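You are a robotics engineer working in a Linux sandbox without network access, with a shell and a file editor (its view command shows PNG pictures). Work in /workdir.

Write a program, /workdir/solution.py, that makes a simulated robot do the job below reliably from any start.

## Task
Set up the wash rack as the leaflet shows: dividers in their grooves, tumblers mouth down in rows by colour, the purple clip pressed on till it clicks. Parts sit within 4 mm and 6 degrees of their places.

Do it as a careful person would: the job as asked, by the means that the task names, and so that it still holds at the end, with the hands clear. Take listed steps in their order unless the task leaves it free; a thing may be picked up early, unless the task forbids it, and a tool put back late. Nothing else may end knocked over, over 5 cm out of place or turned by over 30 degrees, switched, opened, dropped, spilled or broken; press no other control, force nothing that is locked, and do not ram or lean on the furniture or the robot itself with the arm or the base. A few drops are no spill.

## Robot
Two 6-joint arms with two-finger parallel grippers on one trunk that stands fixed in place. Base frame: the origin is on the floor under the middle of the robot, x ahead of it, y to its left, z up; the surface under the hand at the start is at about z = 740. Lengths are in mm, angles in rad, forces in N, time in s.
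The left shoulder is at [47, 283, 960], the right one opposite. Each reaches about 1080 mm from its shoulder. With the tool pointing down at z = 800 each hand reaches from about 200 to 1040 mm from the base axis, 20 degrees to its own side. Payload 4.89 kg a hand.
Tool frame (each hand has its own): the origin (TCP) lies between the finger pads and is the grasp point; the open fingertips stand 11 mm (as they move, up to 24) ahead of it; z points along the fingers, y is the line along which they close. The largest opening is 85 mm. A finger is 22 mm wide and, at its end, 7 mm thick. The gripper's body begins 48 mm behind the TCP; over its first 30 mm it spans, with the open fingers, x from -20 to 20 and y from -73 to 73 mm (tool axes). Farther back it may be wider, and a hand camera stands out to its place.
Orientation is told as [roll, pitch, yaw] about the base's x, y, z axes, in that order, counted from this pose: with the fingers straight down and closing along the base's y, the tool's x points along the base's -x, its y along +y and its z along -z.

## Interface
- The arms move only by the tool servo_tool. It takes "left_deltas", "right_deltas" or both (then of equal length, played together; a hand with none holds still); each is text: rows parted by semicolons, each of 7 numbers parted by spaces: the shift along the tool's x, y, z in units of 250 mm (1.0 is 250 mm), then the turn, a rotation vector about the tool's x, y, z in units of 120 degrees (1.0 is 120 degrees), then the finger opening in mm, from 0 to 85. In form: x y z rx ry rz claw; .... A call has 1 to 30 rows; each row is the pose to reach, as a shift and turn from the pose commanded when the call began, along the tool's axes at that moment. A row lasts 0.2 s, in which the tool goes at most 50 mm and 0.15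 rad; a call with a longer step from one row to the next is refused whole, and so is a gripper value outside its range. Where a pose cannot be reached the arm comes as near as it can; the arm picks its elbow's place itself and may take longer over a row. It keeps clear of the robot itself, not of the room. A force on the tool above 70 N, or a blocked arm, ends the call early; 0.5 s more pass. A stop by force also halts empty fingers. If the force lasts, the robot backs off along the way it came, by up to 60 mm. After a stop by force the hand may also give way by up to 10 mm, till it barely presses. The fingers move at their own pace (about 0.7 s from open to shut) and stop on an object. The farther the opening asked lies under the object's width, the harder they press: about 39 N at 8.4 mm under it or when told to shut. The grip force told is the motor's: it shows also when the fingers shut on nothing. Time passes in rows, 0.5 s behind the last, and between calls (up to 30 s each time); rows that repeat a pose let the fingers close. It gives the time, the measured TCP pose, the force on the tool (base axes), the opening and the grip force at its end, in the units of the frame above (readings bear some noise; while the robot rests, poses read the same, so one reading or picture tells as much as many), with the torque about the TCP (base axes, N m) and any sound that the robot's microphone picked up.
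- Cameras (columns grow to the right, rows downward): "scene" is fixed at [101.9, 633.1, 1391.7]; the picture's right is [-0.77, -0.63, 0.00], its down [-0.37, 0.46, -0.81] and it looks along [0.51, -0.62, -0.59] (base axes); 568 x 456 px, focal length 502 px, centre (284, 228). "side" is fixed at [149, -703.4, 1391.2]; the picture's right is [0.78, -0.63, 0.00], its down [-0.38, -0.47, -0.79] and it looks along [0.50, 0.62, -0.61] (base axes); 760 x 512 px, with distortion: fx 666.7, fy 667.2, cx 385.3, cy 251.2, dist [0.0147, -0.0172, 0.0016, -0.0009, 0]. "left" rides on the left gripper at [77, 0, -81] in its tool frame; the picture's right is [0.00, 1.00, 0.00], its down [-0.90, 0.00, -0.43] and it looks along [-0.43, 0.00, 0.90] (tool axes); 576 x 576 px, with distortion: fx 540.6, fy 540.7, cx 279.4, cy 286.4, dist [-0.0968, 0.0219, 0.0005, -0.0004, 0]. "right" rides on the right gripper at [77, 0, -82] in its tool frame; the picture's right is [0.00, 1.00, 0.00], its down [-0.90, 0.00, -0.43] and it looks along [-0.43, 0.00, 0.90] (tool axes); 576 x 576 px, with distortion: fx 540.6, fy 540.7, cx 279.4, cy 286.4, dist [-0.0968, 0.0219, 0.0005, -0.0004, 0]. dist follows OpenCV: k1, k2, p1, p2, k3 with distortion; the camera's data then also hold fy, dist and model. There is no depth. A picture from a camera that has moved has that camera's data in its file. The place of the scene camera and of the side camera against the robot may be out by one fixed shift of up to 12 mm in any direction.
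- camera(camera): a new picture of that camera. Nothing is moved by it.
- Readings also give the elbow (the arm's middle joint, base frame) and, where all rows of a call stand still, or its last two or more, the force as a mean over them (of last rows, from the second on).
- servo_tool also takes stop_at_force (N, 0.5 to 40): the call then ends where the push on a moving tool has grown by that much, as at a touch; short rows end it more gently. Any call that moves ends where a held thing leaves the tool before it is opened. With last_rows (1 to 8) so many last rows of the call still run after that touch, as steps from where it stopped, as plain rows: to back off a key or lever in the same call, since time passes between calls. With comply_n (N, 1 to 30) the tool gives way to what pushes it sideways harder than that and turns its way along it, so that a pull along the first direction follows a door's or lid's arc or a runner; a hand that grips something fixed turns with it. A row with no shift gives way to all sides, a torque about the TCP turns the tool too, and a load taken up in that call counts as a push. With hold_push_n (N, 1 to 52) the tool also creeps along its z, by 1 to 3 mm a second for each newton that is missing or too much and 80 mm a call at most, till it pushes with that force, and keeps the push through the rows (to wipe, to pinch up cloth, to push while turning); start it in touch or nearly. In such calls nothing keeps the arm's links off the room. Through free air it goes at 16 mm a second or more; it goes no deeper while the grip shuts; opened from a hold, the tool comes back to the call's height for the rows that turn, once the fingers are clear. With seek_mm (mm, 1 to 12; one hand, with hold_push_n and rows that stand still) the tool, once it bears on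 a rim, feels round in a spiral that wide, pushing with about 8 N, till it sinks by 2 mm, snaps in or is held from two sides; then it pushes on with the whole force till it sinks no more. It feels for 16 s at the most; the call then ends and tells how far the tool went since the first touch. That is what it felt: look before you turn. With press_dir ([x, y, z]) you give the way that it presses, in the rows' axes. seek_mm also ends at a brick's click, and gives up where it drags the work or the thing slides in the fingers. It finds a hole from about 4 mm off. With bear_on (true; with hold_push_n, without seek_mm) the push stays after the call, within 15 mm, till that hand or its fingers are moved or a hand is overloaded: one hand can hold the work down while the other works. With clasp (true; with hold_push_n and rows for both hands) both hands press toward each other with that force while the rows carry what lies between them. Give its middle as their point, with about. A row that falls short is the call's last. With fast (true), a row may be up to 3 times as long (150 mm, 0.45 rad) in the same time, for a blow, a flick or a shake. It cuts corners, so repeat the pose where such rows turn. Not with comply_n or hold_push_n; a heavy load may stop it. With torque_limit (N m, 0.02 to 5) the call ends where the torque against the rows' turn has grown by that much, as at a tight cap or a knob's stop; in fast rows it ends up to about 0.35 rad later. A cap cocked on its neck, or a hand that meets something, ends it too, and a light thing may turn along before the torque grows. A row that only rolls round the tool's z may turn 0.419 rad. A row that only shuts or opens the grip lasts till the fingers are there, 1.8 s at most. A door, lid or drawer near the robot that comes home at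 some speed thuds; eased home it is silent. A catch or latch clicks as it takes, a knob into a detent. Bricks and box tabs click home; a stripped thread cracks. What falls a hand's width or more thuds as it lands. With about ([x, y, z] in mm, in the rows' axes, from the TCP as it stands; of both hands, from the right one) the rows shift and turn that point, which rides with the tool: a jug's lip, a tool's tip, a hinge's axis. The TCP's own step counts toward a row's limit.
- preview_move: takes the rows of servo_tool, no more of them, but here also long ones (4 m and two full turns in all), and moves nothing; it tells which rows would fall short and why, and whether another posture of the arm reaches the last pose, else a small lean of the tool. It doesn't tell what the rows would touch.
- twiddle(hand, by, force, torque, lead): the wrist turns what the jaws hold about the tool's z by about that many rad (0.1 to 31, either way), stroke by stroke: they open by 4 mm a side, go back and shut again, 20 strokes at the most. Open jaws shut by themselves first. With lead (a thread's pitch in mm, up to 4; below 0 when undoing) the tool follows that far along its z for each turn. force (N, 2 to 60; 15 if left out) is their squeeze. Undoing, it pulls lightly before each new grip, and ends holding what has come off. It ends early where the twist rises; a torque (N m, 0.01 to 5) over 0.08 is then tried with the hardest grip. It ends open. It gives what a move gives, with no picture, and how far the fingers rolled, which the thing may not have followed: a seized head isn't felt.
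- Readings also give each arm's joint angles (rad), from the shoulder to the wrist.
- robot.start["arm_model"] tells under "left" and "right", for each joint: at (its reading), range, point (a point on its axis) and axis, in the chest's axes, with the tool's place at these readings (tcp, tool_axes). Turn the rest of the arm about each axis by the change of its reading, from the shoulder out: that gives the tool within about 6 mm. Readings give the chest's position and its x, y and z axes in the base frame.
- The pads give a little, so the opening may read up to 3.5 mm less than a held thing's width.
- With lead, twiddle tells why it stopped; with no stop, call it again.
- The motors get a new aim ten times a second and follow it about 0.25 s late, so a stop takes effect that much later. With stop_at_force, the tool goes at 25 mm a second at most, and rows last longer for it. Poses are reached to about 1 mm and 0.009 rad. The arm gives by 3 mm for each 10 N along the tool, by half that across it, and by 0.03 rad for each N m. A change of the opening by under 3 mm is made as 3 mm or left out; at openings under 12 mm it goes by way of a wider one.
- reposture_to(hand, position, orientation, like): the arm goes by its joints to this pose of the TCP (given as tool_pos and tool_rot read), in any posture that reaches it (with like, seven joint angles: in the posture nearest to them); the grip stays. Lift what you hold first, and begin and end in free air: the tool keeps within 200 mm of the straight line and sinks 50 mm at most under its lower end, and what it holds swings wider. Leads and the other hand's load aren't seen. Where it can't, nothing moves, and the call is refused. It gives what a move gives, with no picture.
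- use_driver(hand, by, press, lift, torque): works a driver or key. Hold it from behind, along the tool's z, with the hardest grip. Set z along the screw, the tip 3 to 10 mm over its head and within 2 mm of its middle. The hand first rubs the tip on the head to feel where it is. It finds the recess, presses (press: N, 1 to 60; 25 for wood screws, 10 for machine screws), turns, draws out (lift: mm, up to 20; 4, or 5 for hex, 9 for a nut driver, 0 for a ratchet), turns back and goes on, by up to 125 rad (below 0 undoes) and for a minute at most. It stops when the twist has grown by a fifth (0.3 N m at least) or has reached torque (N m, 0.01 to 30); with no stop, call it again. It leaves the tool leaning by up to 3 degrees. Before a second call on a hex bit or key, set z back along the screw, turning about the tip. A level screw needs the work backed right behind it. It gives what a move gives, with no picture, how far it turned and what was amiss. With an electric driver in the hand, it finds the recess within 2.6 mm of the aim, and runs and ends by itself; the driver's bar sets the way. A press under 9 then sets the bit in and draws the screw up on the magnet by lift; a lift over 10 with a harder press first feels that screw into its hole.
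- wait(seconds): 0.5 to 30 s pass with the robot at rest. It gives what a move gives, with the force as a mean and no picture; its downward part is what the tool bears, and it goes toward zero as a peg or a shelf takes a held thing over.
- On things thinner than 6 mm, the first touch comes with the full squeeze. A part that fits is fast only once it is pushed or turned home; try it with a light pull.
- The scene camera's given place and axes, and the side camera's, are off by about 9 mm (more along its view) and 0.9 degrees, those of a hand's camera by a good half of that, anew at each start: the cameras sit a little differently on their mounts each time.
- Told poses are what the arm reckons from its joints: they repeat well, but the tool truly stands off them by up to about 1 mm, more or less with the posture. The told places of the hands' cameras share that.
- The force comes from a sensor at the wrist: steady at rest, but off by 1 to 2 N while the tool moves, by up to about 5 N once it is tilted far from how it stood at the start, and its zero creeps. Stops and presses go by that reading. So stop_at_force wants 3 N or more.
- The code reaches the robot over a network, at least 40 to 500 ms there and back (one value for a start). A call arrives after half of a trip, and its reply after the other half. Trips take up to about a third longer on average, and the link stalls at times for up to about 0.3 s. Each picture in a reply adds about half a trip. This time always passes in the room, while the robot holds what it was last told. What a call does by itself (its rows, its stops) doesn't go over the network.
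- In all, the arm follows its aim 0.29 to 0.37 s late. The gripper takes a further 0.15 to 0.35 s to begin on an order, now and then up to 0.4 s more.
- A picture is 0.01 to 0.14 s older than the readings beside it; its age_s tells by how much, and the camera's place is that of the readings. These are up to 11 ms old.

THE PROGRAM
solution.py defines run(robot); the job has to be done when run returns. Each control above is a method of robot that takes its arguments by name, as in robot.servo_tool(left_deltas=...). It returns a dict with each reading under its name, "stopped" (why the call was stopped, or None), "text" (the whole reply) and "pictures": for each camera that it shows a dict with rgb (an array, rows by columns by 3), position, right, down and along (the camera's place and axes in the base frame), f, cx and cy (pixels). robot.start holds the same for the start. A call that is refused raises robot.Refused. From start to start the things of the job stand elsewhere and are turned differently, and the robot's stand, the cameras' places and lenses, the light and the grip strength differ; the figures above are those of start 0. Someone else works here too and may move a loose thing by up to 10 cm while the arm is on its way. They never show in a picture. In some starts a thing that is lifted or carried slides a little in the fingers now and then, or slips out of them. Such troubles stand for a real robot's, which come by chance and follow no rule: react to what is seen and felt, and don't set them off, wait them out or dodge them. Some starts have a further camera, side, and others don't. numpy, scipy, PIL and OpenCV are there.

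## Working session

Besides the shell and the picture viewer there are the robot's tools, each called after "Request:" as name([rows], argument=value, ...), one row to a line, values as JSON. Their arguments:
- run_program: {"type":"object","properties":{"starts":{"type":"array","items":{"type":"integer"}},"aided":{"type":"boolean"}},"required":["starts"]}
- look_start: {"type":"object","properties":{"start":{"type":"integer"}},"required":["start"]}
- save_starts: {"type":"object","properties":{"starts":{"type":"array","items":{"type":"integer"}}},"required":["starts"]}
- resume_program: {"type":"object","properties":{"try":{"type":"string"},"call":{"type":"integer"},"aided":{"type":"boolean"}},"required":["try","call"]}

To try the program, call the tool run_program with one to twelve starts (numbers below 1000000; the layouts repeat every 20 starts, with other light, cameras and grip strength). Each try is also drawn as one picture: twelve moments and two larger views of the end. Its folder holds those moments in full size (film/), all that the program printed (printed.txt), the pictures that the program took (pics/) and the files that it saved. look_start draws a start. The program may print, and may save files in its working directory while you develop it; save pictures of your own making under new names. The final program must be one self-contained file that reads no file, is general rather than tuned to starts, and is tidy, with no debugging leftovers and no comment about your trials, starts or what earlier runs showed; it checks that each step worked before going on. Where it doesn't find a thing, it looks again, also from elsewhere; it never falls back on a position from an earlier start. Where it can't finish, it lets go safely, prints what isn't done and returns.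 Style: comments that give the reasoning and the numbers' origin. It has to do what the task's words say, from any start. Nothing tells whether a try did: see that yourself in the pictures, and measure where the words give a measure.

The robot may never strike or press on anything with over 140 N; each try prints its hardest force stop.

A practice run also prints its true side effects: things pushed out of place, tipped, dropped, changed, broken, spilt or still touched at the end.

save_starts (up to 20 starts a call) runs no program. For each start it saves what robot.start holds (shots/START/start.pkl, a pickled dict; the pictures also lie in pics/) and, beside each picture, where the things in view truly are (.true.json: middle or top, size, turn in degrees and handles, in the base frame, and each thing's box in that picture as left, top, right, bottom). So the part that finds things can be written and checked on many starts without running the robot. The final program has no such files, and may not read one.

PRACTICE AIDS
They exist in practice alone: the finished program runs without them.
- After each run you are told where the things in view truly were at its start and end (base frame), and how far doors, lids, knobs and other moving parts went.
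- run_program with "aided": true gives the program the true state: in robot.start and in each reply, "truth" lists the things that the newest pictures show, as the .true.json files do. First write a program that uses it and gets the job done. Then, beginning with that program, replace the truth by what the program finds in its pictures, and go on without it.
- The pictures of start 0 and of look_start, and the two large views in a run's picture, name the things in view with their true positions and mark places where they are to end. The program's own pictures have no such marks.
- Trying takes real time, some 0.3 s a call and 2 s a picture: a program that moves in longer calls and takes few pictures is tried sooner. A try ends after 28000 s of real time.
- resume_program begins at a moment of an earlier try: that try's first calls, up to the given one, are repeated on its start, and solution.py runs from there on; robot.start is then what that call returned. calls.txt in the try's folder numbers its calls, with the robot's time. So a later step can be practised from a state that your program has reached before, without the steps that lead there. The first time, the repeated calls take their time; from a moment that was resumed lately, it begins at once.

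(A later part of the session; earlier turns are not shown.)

```bash
cd /workdir; ls; ls src tmp; wc -l src/*; cat src/a_head.py
```

```text
build.py
pics
runs
shots
solution.py
src
start0
tmp
src:
a_head.py
b_vision.py
c_motion.py
d_job.py

tmp:
a.png
b.png
base.py
cal.pkl
cal0.py
clips.py
g.py
geo.py
hook.py
lib.py
m0.png
m12.png
m18.png
m6.png
mm.py
mont.py
o.py
o2.py
p.py
s.py
s2.py
s3.py
s4.py
src_v1
t1.py
t10.py
t11.py
t12.py
t13.py
t14.py
t2.py
t3.py
t4.py
t5.py
t6.py
t7.py
t8.py
t9.py
v.py
x0.npy
x1.py
x2.py
  216 src/a_head.py
  452 src/b_vision.py
  185 src/c_motion.py
  275 src/d_job.py
 1128 total
import copy
import functools
import itertools

import cv2
import numpy as np
from scipy.spatial.transform import Rotation

EX, EY, EZ = np.eye(3)

RACK_HALF, RACK_WALL, RACK_HEIGHT, RACK_FLOOR = 109.0, 6.0, 62.0, 5.7
GRID_PITCH, GRID_HOLE = 15.75, 9.7
GROOVE = 35.0
NUB = 24.0
TABLE_GUESS = 740.0

CAMERA_AT = np.array([76.8, 0.0, -81.6])
CAMERA_TILT = np.radians(25.45)
MOUNT_SPREAD = np.array([4, 4, 7, 8, 8, 8.0])

HUES = {"red": (-22, 20, 0.25), "orange": (-64, -24, 0.40), "yellow": (-100, -70, 0.42),
        "green": (-175, -125, 0.15), "blue": (105, 150, 0.20), "purple": (45, 88, 0.25)}


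def unit(v):
    return np.asarray(v, float) / np.linalg.norm(v)


def turn(axis, angle):
    return Rotation.from_rotvec(unit(axis) * angle).as_matrix()


class Pose:
    """A rigid frame: origin p and axes R (as columns)."""

    def __init__(self, p=(0, 0, 0), R=np.eye(3)):
        self.p, self.R = np.array(p, float), np.array(R, float)

    def __mul__(self, other):
        return Pose(self(other.p), self.R @ other.R)

    def __call__(self, points):
        return np.asarray(points, float) @ self.R.T + self.p

    def inv(self):
        return Pose(-self.R.T @ self.p, self.R.T)

    def shifted(self, by):
        return Pose(self.p + by, self.R)

    def nudged(self, step):
        """Moved along (mm) and about (mrad) its own axes."""
        return self * Pose(step[:3], Rotation.from_rotvec(np.asarray(step[3:]) / 1000).as_matrix())

    def gap_to(self, other):
        """Distance (mm) and angle (rad) to another pose."""
        return np.linalg.norm(other.p - self.p), Rotation.from_matrix(self.R.T @ other.R).magnitude()


MOUNT = Pose(CAMERA_AT, turn(EY, -CAMERA_TILT) @ np.array([EY, -EX, EZ]).T)
def box(x0, x1, y0, y1, z0, z1):
    return np.array(list(itertools.product((x0, x1), (y0, y1), (z0, z1))), float)


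def cone(profile):
    angles = np.linspace(0, 2 * np.pi, 48, endpoint=False)
    return np.array([(r * np.cos(a), r * np.sin(a), z) for z, r in profile for a in angles])


TUMBLER_HEIGHT, MOUTH_RADIUS, FOOT_RADIUS = 86.0, 28.75, 21.67
DIVIDER_HALF, DIVIDER_HEIGHT, STAND_FLOOR = 101.5, 52.0, 6.5
CLIP_HALF = 18.0
ON_LEVEL = np.array([10, 10, 0, 0, 0, 100.0])
FREE = np.array([10, 10, 10, 200, 200, 200.0])


DOWN = np.diag([-1.0, 1.0, -1.0])


def hand_axes(yaw, lean=0.0):
    """Tool axes for a yaw and a lean about the closing line; with a positive lean the camera is on the low side."""
    return turn(EZ, yaw) @ turn(EY, -lean) @ DOWN


def tip_reach(gap):
    """How far the fingertips stand ahead of the TCP: 11 mm open, 24 mm shut, on the arc of the links."""
    return float(np.interp(gap, [0, 20, 40, 55, 70, 85], [24.2, 24.0, 22.3, 19.8, 16.2, 11.0]))


def spins(count):
    return [Pose(R=turn(EZ, 2 * np.pi * k / count)) for k in range(count)]


class Block:
    """An obstacle: a prism over a rounded rectangle, open downwards."""

    def __init__(self, pose, half, radius, height):
        self.back, self.half, self.radius, self.height = pose.inv(), np.array(half), radius, height

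    def distance(self, points):
        local = self.back(points)
        side = np.abs(local[:, :2]) - self.half
        aside = np.linalg.norm(side.clip(0), axis=1) + side.max(1).clip(None, 0) - self.radius
        over = local[:, 2] - self.height
        return np.hypot(aside.clip(0), over.clip(0)) + np.maximum(aside, over).clip(None, 0)


class Grasp:
    """A tool pose in a part's frame, given by where the middle of the fingertips' ends comes when they are shut."""

    def __init__(self, tips, axes, width, play, cost=0.0):
        self.pose = Pose(tips - tip_reach(width) * axes[:, 2], axes)
        self.width, self.opening, self.cost = width, width + play, cost


def leaning_grasp(lowest, yaw, lean, width, play, cost=0.0):
    """A grasp from above whose pads lie across the part's z axis and reach down to the height lowest."""
    axes = hand_axes(yaw, lean)
    pad = (lowest + 11 * (np.cos(lean) + abs(np.sin(lean)))) * EZ
    return Grasp(pad + 11 * axes[:, 2], axes, width, play, cost)


class Part:
    """A loose part. pose is where it was last seen; home is its place in the rack's frame once it sits there."""

    def __init__(self, colour, pose=None):
        self.colour, self.pose, self.home = colour, pose, None
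        self.points = np.vstack(self.solid)
        self.middle = (self.points.min(0) + self.points.max(0)) / 2

    def turned(self, pose, rotation):
        """The pose turned about the part's middle and its own axes."""
        return pose * Pose(self.middle, rotation) * Pose(-self.middle)

    def resting(self, spot, axes):
        """The pose with these axes in which the part's middle is over a spot and its lowest point level with it."""
        lowest = ((self.points - self.middle) @ axes[2]).min()
        return Pose(spot - lowest * EZ, axes) * Pose(-self.middle)


class Tumbler(Part):
    """Origin in the middle of the mouth, z towards the foot."""
    solid = [cone([(0, MOUTH_RADIUS), (76, 22.65), (TUMBLER_HEIGHT, FOOT_RADIUS)])]
    probe = cone([(2, MOUTH_RADIUS - 1), (TUMBLER_HEIGHT - 2, FOOT_RADIUS - 1)])[::3]
    name, spacing, view_distance, least_area = "tumbler", 2.5, 300, 900
    symmetry, lookalikes = spins(24), [np.eye(3), turn(EX, np.pi)]
    lying = turn(EY, -np.pi / 2 - np.arctan(6.1 / 76))

    def block(self, pose):
        return Block(pose, (0, 0), 24, TUMBLER_HEIGHT)

    def grasps(self, pose):
        up = pose.R[2]
        if up[2] > 0.97:
            return [leaning_grasp(TUMBLER_HEIGHT - 26, yaw, lean, 47, 25)
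                    for lean in np.radians([0, -10, 10, -20, 20, -28, 28, -36]) for yaw in np.radians(np.arange(0, 360, 15))]
        level = np.arctan2(up[1], up[0]) + np.array([0, np.pi])
        return [leaning_grasp(lowest, yaw, lean, width, 20, cost)
                for lean in np.radians(np.arange(-150, 151, 7.5)) for yaw in level
                for lowest, width, cost in ((TUMBLER_HEIGHT - 26, 47, 0.3), (40, 50, 0), (20, 53, 1))]


class Divider(Part):
    """Origin in the middle of the lower edge, x along it, z up; blue ones are notched above, yellow ones below."""
    probe = np.array([(x, 0, z) for x in np.linspace(-100, 100, 12) for z in (1.5, 26, 50.5)])
    name, spacing, view_distance, least_area = "divider", 1.5, 370, 500
    symmetry, lookalikes = spins(2), [np.eye(3), turn(EX, np.pi)]

    def __init__(self, colour, pose=None):
        end, inner, outer = DIVIDER_HALF, GROOVE - 2.75, GROOVE + 2.75
        tab = [(outer, 20), (outer, 47.5), (outer + 3, 52), (end - 2, 52), (end, 50), (end, 20)]
        halves = [[(end - 2, 0), (end, 2), (end, 26)], [(inner, 20), (inner, 47.5), (inner - 3, 52)]]
        shapes = [tab, [(-x, z) for x, z in tab], *(half + [(-x, z) for x, z in half] for half in halves)]
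        self.solid = [np.array([(x, y, z if colour == "blue" else DIVIDER_HEIGHT - z) for x, z in shape for y in (-2, 2)])
                      for shape in shapes]
        super().__init__(colour, pose)

    def block(self, pose):
        return Block(pose, (DIVIDER_HALF, 2), 0, DIVIDER_HEIGHT)

    def grasps(self, pose):
        """By the faces over the upper edge, best in the middle and deep."""
        return [Grasp([x, 0, DIVIDER_HEIGHT - depth], hand_axes(yaw), 4, play, abs(x) / 25 + (30 - depth) / 8 + (24 - play) / 8)
                for x in (0, -15, 15, -55, 55, -70, 70, -82, 82) for depth in (30, 20, 13) for play in (24, 13)
                for yaw in (0, np.pi)]


class Clip(Part):
    """Origin at the bottom of the slot, y along the slot, z towards the back."""
    solid = [np.vstack([box(-6, 6, -18.7, 18.7, 0, 17.2), box(-5.2, 5.2, -19.5, 19.5, 0, 17.2),
                        box(-5.2, 5.2, -18.7, 18.7, 0, CLIP_HALF)]),
             *(np.vstack([box(3.25, 6.7, -20, 20, -15.8, 0), box(5.5, 6.7, -20, 20, -CLIP_HALF, 0)]) * [side, 1, 1]
               for side in (-1, 1))]
    probe = np.array(list(itertools.product((-5.5, 5.5), (-18.5, 0, 18.5), (-17, 0, 17))))
    name, spacing, view_distance, least_area = "clip", 1.0, 200, 250
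    symmetry = spins(2)
    lookalikes = [turn(EX, k * np.pi / 2) for k in range(4)]
    lying = turn(EY, -np.pi / 2)

    def block(self, pose):
        return Block(pose.shifted(-CLIP_HALF * EZ), (6.7, 20), 0, 2 * CLIP_HALF)

    def grasps(self, pose):
        up = pose.R[2]
        leans, yaws = np.radians(np.arange(-157.5, 158, 7.5)), (0, np.pi)
        if abs(up[0]) > 0.8:
            grasps = []
            for axes in (hand_axes(yaw, lean) for lean in leans for yaw in yaws):
                edge = axes[:, 0] * np.sign(axes[:, 0] @ up + 1e-6)
                corner = -5 * up + (6 - 8 * edge[2] - 8 * axes[2, 2] * (axes[2, 2] > 0)) * EZ
                grasps.append(Grasp(corner + 11 * edge, axes, 39.5, 20))
            return grasps
        return ([leaning_grasp(-6, yaw + np.pi / 2, lean, 13, 22) for lean in leans for yaw in yaws]
                + [leaning_grasp(2, yaw, lean, 39.5, 20, 2) for lean in leans for yaw in yaws])
```

```bash
cd /workdir; cat src/b_vision.py
```

```text
def sample(image, uv):
    uv = np.asarray(uv, np.float32)
    flat = uv.reshape(-1, 2)
    rows = -(-len(flat) // 1000)
    grid = np.resize(flat, (rows, 1000, 2))
    out = cv2.remap(image, grid[..., 0], grid[..., 1], cv2.INTER_LINEAR, borderMode=cv2.BORDER_REPLICATE)
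    return out.reshape(rows * 1000, -1)[:len(flat)].reshape(uv.shape[:-1] + image.shape[2:])


def log_chroma(rgb):
    log = np.log(cv2.GaussianBlur(rgb, (0, 0), 0.8) + 6)
    return np.dstack([log[..., 0] - log[..., 1], log[..., 2] - log[..., 1]])


class View:
    def __init__(self, picture, neutral=None, fix=np.zeros(6), gap=None):
        self.rgb = picture["rgb"].astype(np.float32)
        self.size = np.array(self.rgb.shape[1::-1])
        axes = np.array([picture["right"], picture["down"], picture["along"]], float).T
        self.told = Pose(picture["position"], Rotation.from_matrix(axes).as_matrix())
        self.f = np.array([picture["f"], picture.get("fy") or picture["f"]], float)
        self.centre = np.array([picture["cx"], picture["cy"]], float)
        self.dist = np.zeros(5) if picture.get("dist") is None else np.array(picture["dist"], float)
        chroma = log_chroma(self.rgb)
        self.neutral = np.median(chroma, axis=(0, 1)) if neutral is None else neutral
        self.chroma = chroma - self.neutral.astype(np.float32)
        hue = np.degrees(np.arctan2(self.chroma[..., 1], self.chroma[..., 0]))
        strength = np.linalg.norm(self.chroma, axis=2)
        self.gap = gap
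        self.correct(fix)
        self.masks = {name: cv2.medianBlur(((hue > lo) & (hue < hi) & (strength > least)).astype(np.uint8), 3)
                      .astype(np.float32) for name, (lo, hi, least) in HUES.items()}
        self.coloured = cv2.dilate(cv2.morphologyEx(sum(self.masks.values()), cv2.MORPH_OPEN, np.ones((3, 3))),
                                   np.ones((7, 7)))

    def correct(self, fix):
        """Applies the camera's mounting error, and blanks out the fingers as they appear from there."""
        self.pose = self.told.nudged(fix)
        self.tool = self.told * MOUNT.inv()
        self.fingers = np.zeros(self.rgb.shape[:2], np.float32)
        if self.gap is not None:
            inner, tip = self.gap / 2, tip_reach(self.gap)
            for side, part in itertools.product((-1, 1), (box(-11.5, 11.5, inner - 0.5, inner + 9, tip - 40, tip + 0.5),
                                                          box(-11.5, 11.5, inner, inner + 14, tip - 40, tip - 6),
                                                          box(-20, 20, inner, inner + 32, tip - 60, tip - 38))):
                uv = self.project(self.tool(part * [1, side, 1]))
                cv2.fillConvexPoly(self.fingers, cv2.convexHull(np.round(uv).astype(np.int32)), 1)

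    def pixels(self, local):
        xy = local[..., :2] / np.maximum(local[..., 2:], 1.0)
        x, y = xy[..., 0], xy[..., 1]
        k1, k2, p1, p2, k3 = self.dist
        r2 = np.minimum(x * x + y * y, 1.5)
        gain = 1 + r2 * (k1 + r2 * (k2 + r2 * k3))
        return np.stack([x * gain + 2 * p1 * x * y + p2 * (r2 + 2 * x * x),
                         y * gain + p1 * (r2 + 2 * y * y) + 2 * p2 * x * y], -1) * self.f + self.centre

    def project(self, points):
        return self.pixels((np.asarray(points, float) - self.pose.p) @ self.pose.R)

    def rays(self, uv):
        seen = (np.asarray(uv, float).reshape(-1, 2) - self.centre) / self.f
        xy = cv2.undistortPoints(seen[:, None], np.eye(3), self.dist)[:, 0]
        return np.c_[xy, np.ones(len(xy))] @ self.pose.R.T

    def on_level(self, uv, z):
        rays = self.rays(uv)
        return self.pose.p + rays * ((z - self.pose.p[2]) / np.minimum(rays[:, 2:], -1e-3))

    def shows(self, uv, margin=3):
        return ((uv > margin) & (uv < self.size - 1 - margin)).all(-1) & (sample(self.fingers, uv) < 0.01)

    def normals(self, points, along):
        step = self.project(points + along) - self.project(points)
        return np.c_[step[:, 1], -step[:, 0]] / np.linalg.norm(step, axis=1, keepdims=True).clip(1e-9)

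    def strongest_edge(self, uv, normal, reach):
        """Offset along each normal of the strongest step within reach, and whether there is a clear one."""
        steps = np.arange(-reach - 1, reach + 1.01, 0.5)
        profile = sample(self.rgb, uv[:, None] + normal[:, None] * steps[:, None])
        slope = np.linalg.norm(profile[:, 3:] - profile[:, :-3], axis=2)
        slope = slope[:, 1:] + slope[:, :-1]
        best = slope.argmax(1)
        at = best.clip(1, slope.shape[1] - 2)
        a, b, c = (slope[np.arange(len(uv)), at + k] for k in (-1, 0, 1))
        offset = steps[at + 2] + 0.25 * (c - a) / np.maximum(2 * b - a - c, 1e-3)
        return offset, (best == at) & (b > 16)


def rack_edges(rack, view, with_floor):
    """Points on those edges of the rack (its own frame) that the camera sees against something farther off."""
    eye = rack.inv()(view.pose.p)
    points, along, on_rim = [], [], []
    for axis, side in itertools.product((0, 1), (-1, 1)):
        out, run = np.eye(3)[axis] * side, np.eye(3)[1 - axis]
        groups = []
        spread = np.linspace(-98, 98, 50)[:, None] * run + RACK_HEIGHT * EZ
        if eye @ out < RACK_HALF:
            groups.append((spread + RACK_HALF * out, True))
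        if eye @ out > RACK_HALF - RACK_WALL:
            groups.append((spread + (RACK_HALF - RACK_WALL) * out, True))
        if with_floor:
            holes = (np.arange(-6, 6) + 0.5) * GRID_PITCH
            a, b = np.meshgrid(holes + GRID_HOLE / 2, np.r_[holes - 2, holes + 2])
            floor = a.reshape(-1, 1) * out + b.reshape(-1, 1) * run + RACK_FLOOR * EZ
            at_rim = floor + (eye - floor) * (RACK_HEIGHT - RACK_FLOOR) / (eye[2] - RACK_FLOOR)
            groups.append((floor[(floor @ out < eye @ out) & (np.abs(at_rim[:, :2]).max(1) < 98)], False))
        for group, rim in groups:
            points.append(group)
            along.append(np.tile(run, (len(group), 1)))
            on_rim.append(np.full(len(group), rim))
    return np.vstack(points), np.vstack(along), np.concatenate(on_rim)


def match_rack(rack, view, reach_mm, with_floor):
    points, along, on_rim = rack_edges(rack, view, with_floor)
    uv = view.project(rack(points))
    free = view.shows(uv, 6) & (sample(view.coloured, uv) < 0.01)
    points, along, on_rim, uv = points[free], along[free], on_rim[free], uv[free]
    if not len(uv):
        return points, uv, uv, on_rim, on_rim
    normal = view.normals(rack(points), along @ rack.R.T)
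    reach = max(2, round(reach_mm * view.f[0] / np.linalg.norm(rack(RACK_HEIGHT * EZ) - view.pose.p)))
    offset, clear = view.strongest_edge(uv, normal, reach)
    return points[clear], (uv + normal * offset[:, None])[clear], normal[clear], on_rim[clear], on_rim


def solve(residual, spreads, scale=0.4, worth=1.0, start=None):
    """Robust Gauss-Newton from zero; each unknown is expected within its spread, and is fixed where that is 0."""
    spreads = np.asarray(spreads, float)
    free = np.flatnonzero(spreads)
    x = np.zeros(len(spreads)) if start is None else np.array(start, float)
    for _ in range(3):
        r = residual(x)
        jac = np.array([(residual(x + 0.01 * np.eye(len(x))[k]) - r) / 0.01 for k in free]).T
        step = np.zeros(len(free))
        for width in np.array([16, 8, 4, 2, 1, 1, 1]) * scale:
            weight = worth / (1 + ((r + jac @ step) / width) ** 2)
            prior = 1 / spreads[free] ** 2
            step = -np.linalg.solve((jac.T * weight) @ jac + np.diag(prior), (jac.T * weight) @ r + prior * x[free])
        x[free] += step
    return x


def misfit_of(pose, views, matches):
    """Pixels between a posed thing's edge points and the edges matched to them, across those edges."""
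    return np.concatenate([((view.project(pose(m[0])) - m[1]) * m[2]).sum(1) for view, m in zip(views, matches)])


def rack_agreement(rack, view):
    """The share of the rim and of the floor's grid in sight that lies on edges of the picture, whichever is less."""
    match = match_rack(rack, view, 1.5, True)
    good = np.abs(misfit_of(rack, [view], [match])) < 1.2
    rim = good[match[3]].sum() / max(match[4].sum(), 40)
    floor = (good[~match[3]].sum() + 30) / ((~match[4]).sum() + 30)
    return min(rim, 1.2 * floor)


def fit_rack(rack, view, reaches=(3, 2, 1.5, 1.2), height_free=False):
    """The pose nearby that puts the rack's edges on the picture's, and how well the rim agrees then."""
    for reach in reaches:
        match = match_rack(rack, view, reach, reach < 3)
        if match[3].sum() < 20:
            return rack, 0.0
        rack = rack.nudged(solve(lambda x: misfit_of(rack.nudged(x), [view], [match]), [10, 10, 10 * height_free, 0, 0, 50]))
    return rack, rack_agreement(rack, view)


def rack_candidates(view, table, around, radius, yaws=np.radians(np.arange(0, 90, 1.5)), count=4):
    """Squares of the rim's size that the picture shows at the rim's height, the best first."""
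    cell = 1.5
    ticks = np.arange(-radius - RACK_HALF - 10, radius + RACK_HALF + 10, cell)
    outer, inner = round(RACK_HALF / cell), round((RACK_HALF - RACK_WALL) / cell)
    middle = (outer + inner) // 2
    log = np.log(cv2.GaussianBlur(view.rgb, (0, 0), 0.7).mean(2) + 10)
    beige = np.clip(view.chroma @ np.float32([0.5, -0.87]), 0, 0.25) * (view.coloured < 0.5)
    image = np.dstack([log, beige.astype(np.float32)])
    found = []
    for yaw in yaws:
        frame = Pose([around[0], around[1], table], turn(EZ, yaw))
        corners = np.linspace(0, len(ticks) - 1, 33) * cell + ticks[0]
        coarse = view.project(frame(np.dstack(np.meshgrid(corners, corners) + (np.full((33, 33), RACK_HEIGHT),))))
        at = np.linspace(0, 32, len(ticks), dtype=np.float32)
        uv = cv2.remap(coarse.astype(np.float32), *np.meshgrid(at, at), cv2.INTER_LINEAR)
        flat = cv2.remap(image, uv, None, cv2.INTER_LINEAR)
        seen = 1 - cv2.remap(view.fingers, uv, None, cv2.INTER_LINEAR, borderValue=1)
        score = 0
        for axis in (0, 1):
            line = (1, 2 * inner) if axis == 1 else (2 * inner, 1)
            step = np.abs(np.roll(flat, 1, axis) - np.roll(flat, -1, axis))
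            edge = cv2.blur(np.minimum(step[..., 0] / 0.25 + step[..., 1] / 0.15, 1) * seen, line)
            tint = cv2.blur(flat[..., 1] * seen, line) / 0.2
            for side in (-1, 1):
                wall = (np.roll(edge, side * outer, axis) + np.roll(edge, side * inner, axis)
                        + np.roll(tint, side * middle, axis) - np.roll(tint, side * (outer + 4), axis))
                score = score + np.sqrt(np.maximum(wall, 0))
        score = score[outer + 4:-outer - 4, outer + 4:-outer - 4]
        row, col = np.unravel_index(score.argmax(), score.shape)
        found.append((score.max(), Pose(frame([ticks[col + outer + 4], ticks[row + outer + 4], 0]), frame.R)))
    return [pose for _, pose in sorted(found, key=lambda item: -item[0])[:count]]


def find_rack(view, table, around, radius, height_free=False):
    fits = [fit_rack(pose, view, height_free=height_free) for pose in rack_candidates(view, table, around, radius)]
    return max(fits, key=lambda fit: fit[1])


def facing_like(rack, known):
    """The rack's rim looks the same every quarter turn: takes the turn nearest to a known pose."""
    return min((rack * Pose(R=turn(EZ, k * np.pi / 2)) for k in range(4)), key=lambda pose: pose.gap_to(known)[1])


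def match_fingers(views):
    """Finds four edges of each open finger; gives their misfit as a function of the camera's mounting error."""
    edges = [((-11, 42.7, -12), (-11, 42.7, 5)), ((-6, 42.8, 11), (6, 42.8, 11)),
             ((9.7, 44, 9.7), (9.7, 48.5, 9.7)), ((11, 44.1, -12), (11, 44.1, 5))]
    points = np.vstack([np.linspace(a, b, 10) * [1, side, 1] for side in (-1, 1) for a, b in edges])
    along = np.repeat([unit(np.subtract(b, a)) * [1, side, 1] for side in (-1, 1) for a, b in edges], 10, 0)
    view = copy.copy(views[0])
    view.rgb, view.pose = np.mean([each.rgb for each in views], 0), MOUNT
    normal, found = view.normals(points, along), view.project(points)
    log = np.log(view.rgb.mean(2) + 10)
    shifts = np.dstack(np.meshgrid(*[np.arange(-70.0, 71)] * 2)).reshape(-1, 1, 2)
    for finger in (slice(0, 40), slice(40, 80)):
        outline, across = found[finger][:30], normal[finger][:30]
        outward = 1.5 * across * np.sign(((outline - found[finger].mean(0)) * across).sum(1, keepdims=True))
        contrast = sample(log, outline + shifts + outward) - sample(log, outline + shifts - outward)
        found[finger] += shifts[np.minimum(contrast, 0.4).mean(1).argmax()]
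    clear = np.ones(len(points), bool)

    def misfit(fix):
        return ((view.pixels(MOUNT.nudged(fix).inv()(points)) - found) * normal).sum(1)[clear]
    fix = solve(misfit, MOUNT_SPREAD, 3, 0.5)
    for reach in (4, 2):
        view.pose = MOUNT.nudged(fix)
        offset, clear = view.strongest_edge(view.project(points), normal, reach)
        found = view.project(points) + normal * offset[:, None]
        fix = solve(misfit, MOUNT_SPREAD, 0.4, 0.5, fix)
    return fix, misfit


def calibrate(views, rack):
    """Mounting error of a hand camera and the rack's pose, from views of the rack at several yaws."""
    fix, finger_misfit = match_fingers(views)

    def joint_fit(matches, fix, rack, scale):
        def misfit(x):
            moved = rack.nudged(x[6:])
            return np.concatenate([finger_misfit(x[:6])] + [
                ((view.pixels((view.told.nudged(x[:6]).inv() * moved)(m[0])) - m[1]) * m[2]).sum(1) for view, m in matches])
        worth = np.concatenate([np.full(len(finger_misfit(fix)), 0.5)] + [np.where(m[3], 0.2, 0.1) for _, m in matches])
        x = solve(misfit, np.r_[MOUNT_SPREAD, 30, 30, 30, 0, 0, 100], scale, worth, np.r_[fix, np.zeros(6)])
        return x[:6], rack.nudged(x[6:])

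    # The first view is a close one, which shows too little of the rim to find the rack by itself.
    matches = []
    for view in views[1:]:
        view.correct(fix)
        own, agree = find_rack(view, rack.p[2], rack.p, 20, True)
        if agree > 0.5:
            matches.append((view, match_rack(facing_like(own, rack), view, 1.5, True)))
    if len(matches) < 3:
        return None
    for scale in (1.5, 0.6, 0.4, 0.4):
        fix, rack = joint_fit(matches, fix, rack, scale)
        for view in views:
            view.correct(fix)
        matches = [(view, match_rack(rack, view, 1.5, True)) for view in views]
    return (fix, rack) if all(rack_agreement(rack, view) > 0.6 for view in views[1:]) else None


def nub_scores(rack, views):
    """For each of the four walls, how much paler the places of the two nubs are than the rim beside them."""
    scores = np.zeros(4)
    for k, view in itertools.product(range(4), views):
        wall = rack * Pose(R=turn(EZ, k * np.pi / 2))
        for side in (-1, 1):
            mid = RACK_HALF - RACK_WALL / 2
            uv = view.project(wall([[mid, side * (NUB + 1), RACK_HEIGHT + 4], [mid, side * (NUB + 22), RACK_HEIGHT],
                                    [mid, side * 4, RACK_HEIGHT]]))
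            if view.shows(uv).all():
                beige = sample(view.chroma, uv) @ [0.5, -0.87]
                light = np.log(sample(view.rgb, uv).mean(1) + 6)
                scores[k] += beige[1:].mean() - beige[0] + 0.5 * (light[0] - light[1:].mean())
    return scores


def outline(solid, pose, view, spacing):
    """Points (in the solid's frame) along the outline that the camera sees, with outward normals in the picture."""
    hulls, edges = [], []
    for piece in solid:
        local = view.pose.inv()(pose(piece))
        flat = (1000 * local[:, :2] / local[:, 2:].clip(5)).astype(np.float32)
        ring = cv2.convexHull(flat, returnPoints=False)[:, 0]
        hulls.append(flat[ring])
        a, run = piece[ring], piece[np.roll(ring, -1)] - piece[ring]
        length = np.linalg.norm(run, axis=1)
        ends = np.cumsum(length)
        walked = np.arange(spacing / 2, ends[-1], spacing)
        k = np.searchsorted(ends, walked)
        along = run[k] / length[k, None]
        edges.append((a[k] + along * (walked - ends[k] + length[k])[:, None], along))
    points, along = (np.vstack(column) for column in zip(*edges))
    normal = view.normals(pose(points), 0.1 * along @ pose.R.T)
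    local = view.pose.inv()(pose(points))
    beyond = 1000 * local[:, :2] / local[:, 2:].clip(5) + 2 * normal
    free = local[:, 2] > 30
    if len(solid) > 1:
        free &= [all(cv2.pointPolygonTest(hull, tuple(point), False) < 0 for hull in hulls) for point in beyond]
    return points[free], normal[free]


def match_outline(part, pose, view, reach_mm, keep=None):
    """Where the part's colour ends next to each outline point; also how many of the points are in sight."""
    points, normal = outline(part.solid, pose, view, part.spacing)
    uv = view.project(pose(points))
    free = view.shows(uv, 5) & view.shows(uv + 4 * normal, 2)
    if keep is not None:
        free &= keep(points)
    points, normal, uv = points[free], normal[free], uv[free]
    if not len(uv):
        return points, uv, normal, 0
    reach = max(3, round(reach_mm * view.f[0] / np.linalg.norm(pose.p - view.pose.p)))
    steps = np.arange(-reach - 2, reach + 3)
    line = uv[:, None] + normal[:, None] * steps[:, None]
    inside = sample(view.masks[part.colour], line) > 0.5
    ends = inside[:, :-3] & inside[:, 1:-2] & ~inside[:, 2:-1] & ~inside[:, 3:] & view.shows(line[:, 3:], 1)
    nearest = np.where(ends, np.abs(steps[1:-2] + 0.5), np.inf).argmin(1)
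    rough = uv + normal * (steps[1:-2][nearest, None] + 0.5)
    offset, clear = view.strongest_edge(rough, normal, 3)
    good = ends.any(1) & clear
    return points[good], (rough + normal * offset[:, None])[good], normal[good], len(uv)


def fit_part(part, pose, views, spreads, reaches=(8, 4, 2), keep=None, axes=np.eye(3)):
    """Fits a part's outline to its colour, free along and about the given axes as far as the spreads allow.

    Gives the pose and the share of the outline in sight that agrees.
    """
    frame = Pose(pose(part.middle), axes)
    inner, x, agree = frame.inv() * pose, np.zeros(6), 0.0
    for reach in reaches:
        matches = [match_outline(part, frame.nudged(x) * inner, view, reach, keep) for view in views]
        if sum(len(m[0]) for m in matches) < 10:
            return pose, 0.0

        def misfit(x):
            return misfit_of(frame.nudged(x) * inner, views, matches)
        x = solve(misfit, spreads, 0.7, 0.3, x)
        agree = (np.abs(misfit(x)) < 1.8).sum() / sum(m[3] for m in matches)
    return frame.nudged(x) * inner, agree


def above(height):
    return lambda points: points[:, 2] > height


def blobs(view, colour, least):
    """The pixels (column, row) of each patch of a colour, largest first."""
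    count, labels, stats, _ = cv2.connectedComponentsWithStats((view.masks[colour] * (1 - view.fingers)).astype(np.uint8))
    order = 1 + np.argsort(-stats[1:, cv2.CC_STAT_AREA])
    return [np.argwhere(labels == k)[:, ::-1] for k in order if stats[k, cv2.CC_STAT_AREA] >= least]


def distinct(fits, apart):
    """Of fits (pose, agreement) closer together than apart, the best one each; the best first."""
    kept = []
    for pose, agree in sorted(fits, key=lambda fit: -fit[1]):
        if all(np.linalg.norm(pose.p - other.p) > apart for other, _ in kept):
            kept.append((pose, agree))
    return kept


def standing_tumblers(part, view, level):
    """Tumblers standing on a level: places where the whole outline is filled with the colour, fitted to its edge."""
    mask = view.masks[part.colour]
    rows, cols = np.nonzero(cv2.erode(mask, np.ones((9, 9)))[::4, ::4])
    if not len(rows):
        return []
    places = view.on_level(4.0 * np.c_[cols, rows], level + TUMBLER_HEIGHT - 5)
    places = np.unique(np.round(places[np.linalg.norm(places - view.pose.p, axis=1) < 900] / 3) * 3, axis=0)
    places[:, 2] = level
    probe = part.probe * [0.93, 0.93, 1]
    uv = view.project(places[:, None] + probe)
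    seen = view.shows(uv)
    own = sample(mask, uv) * seen
    hidden = np.maximum(~seen, sample(view.coloured, uv)) * (1 - own)
    hidden[:, len(probe) // 2:] *= 0.5
    score = (own + 0.7 * hidden).mean(1)
    fits = []
    while len(score) and score.max() > 0.8:
        place = places[score > score.max() - 0.01]
        place = place[np.linalg.norm(place - place[0], axis=1) < 12].mean(0)
        fits.append(fit_part(part, Pose(place), [view], ON_LEVEL * [1, 1, 0, 0, 0, 0]))
        score[np.linalg.norm(places - place, axis=1) < 20] = 0
    return distinct([fit for fit in fits if fit[1] > 0.45], 45)


def standing_dividers(part, view, level):
    """Dividers standing on edge on a level, seen from above: long thin patches of the colour."""
    fits = []
    for uv in blobs(view, part.colour, 150):
        flat = view.on_level(uv, level + 0.75 * DIVIDER_HEIGHT)[:, :2]
        middle = flat.mean(0)
        along = np.linalg.svd(flat - middle, full_matrices=False)[2][0]
        run = (flat - middle) @ along
        if 100 < np.ptp(run) < 280:
            axes = turn(EZ, np.arctan2(along[1], along[0]))
            for centre in (run.min() + DIVIDER_HALF, run.max() - DIVIDER_HALF):
                start = Pose([*middle + centre * along, level], axes)
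                fits.append(fit_part(part, start, [view], ON_LEVEL, (14, 8, 4, 2), above(40), axes))
    return distinct([fit for fit in fits if fit[1] > 0.45], 25)


def blank_out(view, colour, parts):
    """Takes parts whose poses are known out of a colour's mask, so that only unknown ones are left in it."""
    for part in parts:
        if part.colour == colour:
            known = np.zeros(view.rgb.shape[:2], np.uint8)
            uv = view.project(part.pose(part.points)).clip(-2000, 2000)
            cv2.fillConvexPoly(known, cv2.convexHull(np.round(uv).astype(np.int32)), 1)
            view.masks[colour] *= 1 - cv2.dilate(known, np.ones((7, 7)))


def search_pose(part, views, around):
    """A part's pose in any attitude near a point, from views out of several directions, with its agreement.

    A swarm of poses is bred towards those whose probe points fall on the part's colour in every view.
    The best is then fitted to the outline, in each of the attitudes that look nearly the same.
    """
    penalties = []
    for view in views:
        away = cv2.distanceTransform((view.masks[part.colour] < 0.5).astype(np.uint8), cv2.DIST_L2, 5)
        away *= np.linalg.norm(around - view.pose.p) / view.f[0]
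        hidden = np.pad(np.maximum(view.fingers, view.coloured)[1:-1, 1:-1], 1, constant_values=1) > 0.5
        penalties.append(np.where(hidden, away.clip(0, 3), np.sqrt(3 * away).clip(0, away)))
    random, size = np.random.default_rng(0), np.ptp(part.points, axis=0).max()
    places = around + random.normal(size=(4000, 3)) * (10 + size / 15)
    turns = Rotation.from_quat(random.normal(size=(4000, 4)))
    for width in np.geomspace(1, 0.05, 18):
        points = np.einsum("nij,kj->nki", turns.as_matrix(), part.probe - part.middle) + places[:, None]
        cost = sum(sample(penalty, view.project(points)).mean(1) for penalty, view in zip(penalties, views))
        parents = np.tile(np.argsort(cost)[:40], 25)
        noise = random.normal(size=(len(parents), 6)) * width * (np.arange(len(parents)) >= 40)[:, None]
        places = places[parents] + noise[:, :3] * (4 + size / 20)
        turns = turns[parents] * Rotation.from_rotvec(noise[:, 3:] * 20 / (20 + np.linalg.norm(np.cross(
            np.eye(3), np.ptp(part.points, axis=0) / 2), axis=1)))
    best = Pose(places[0], turns[0].as_matrix()) * Pose(-part.middle)
    fits = [fit_part(part, part.turned(best, flip), views, FREE, (6, 4, 2.5, 1.5)) for flip in part.lookalikes]
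    return sorted(fits, key=lambda fit: -fit[1])
```

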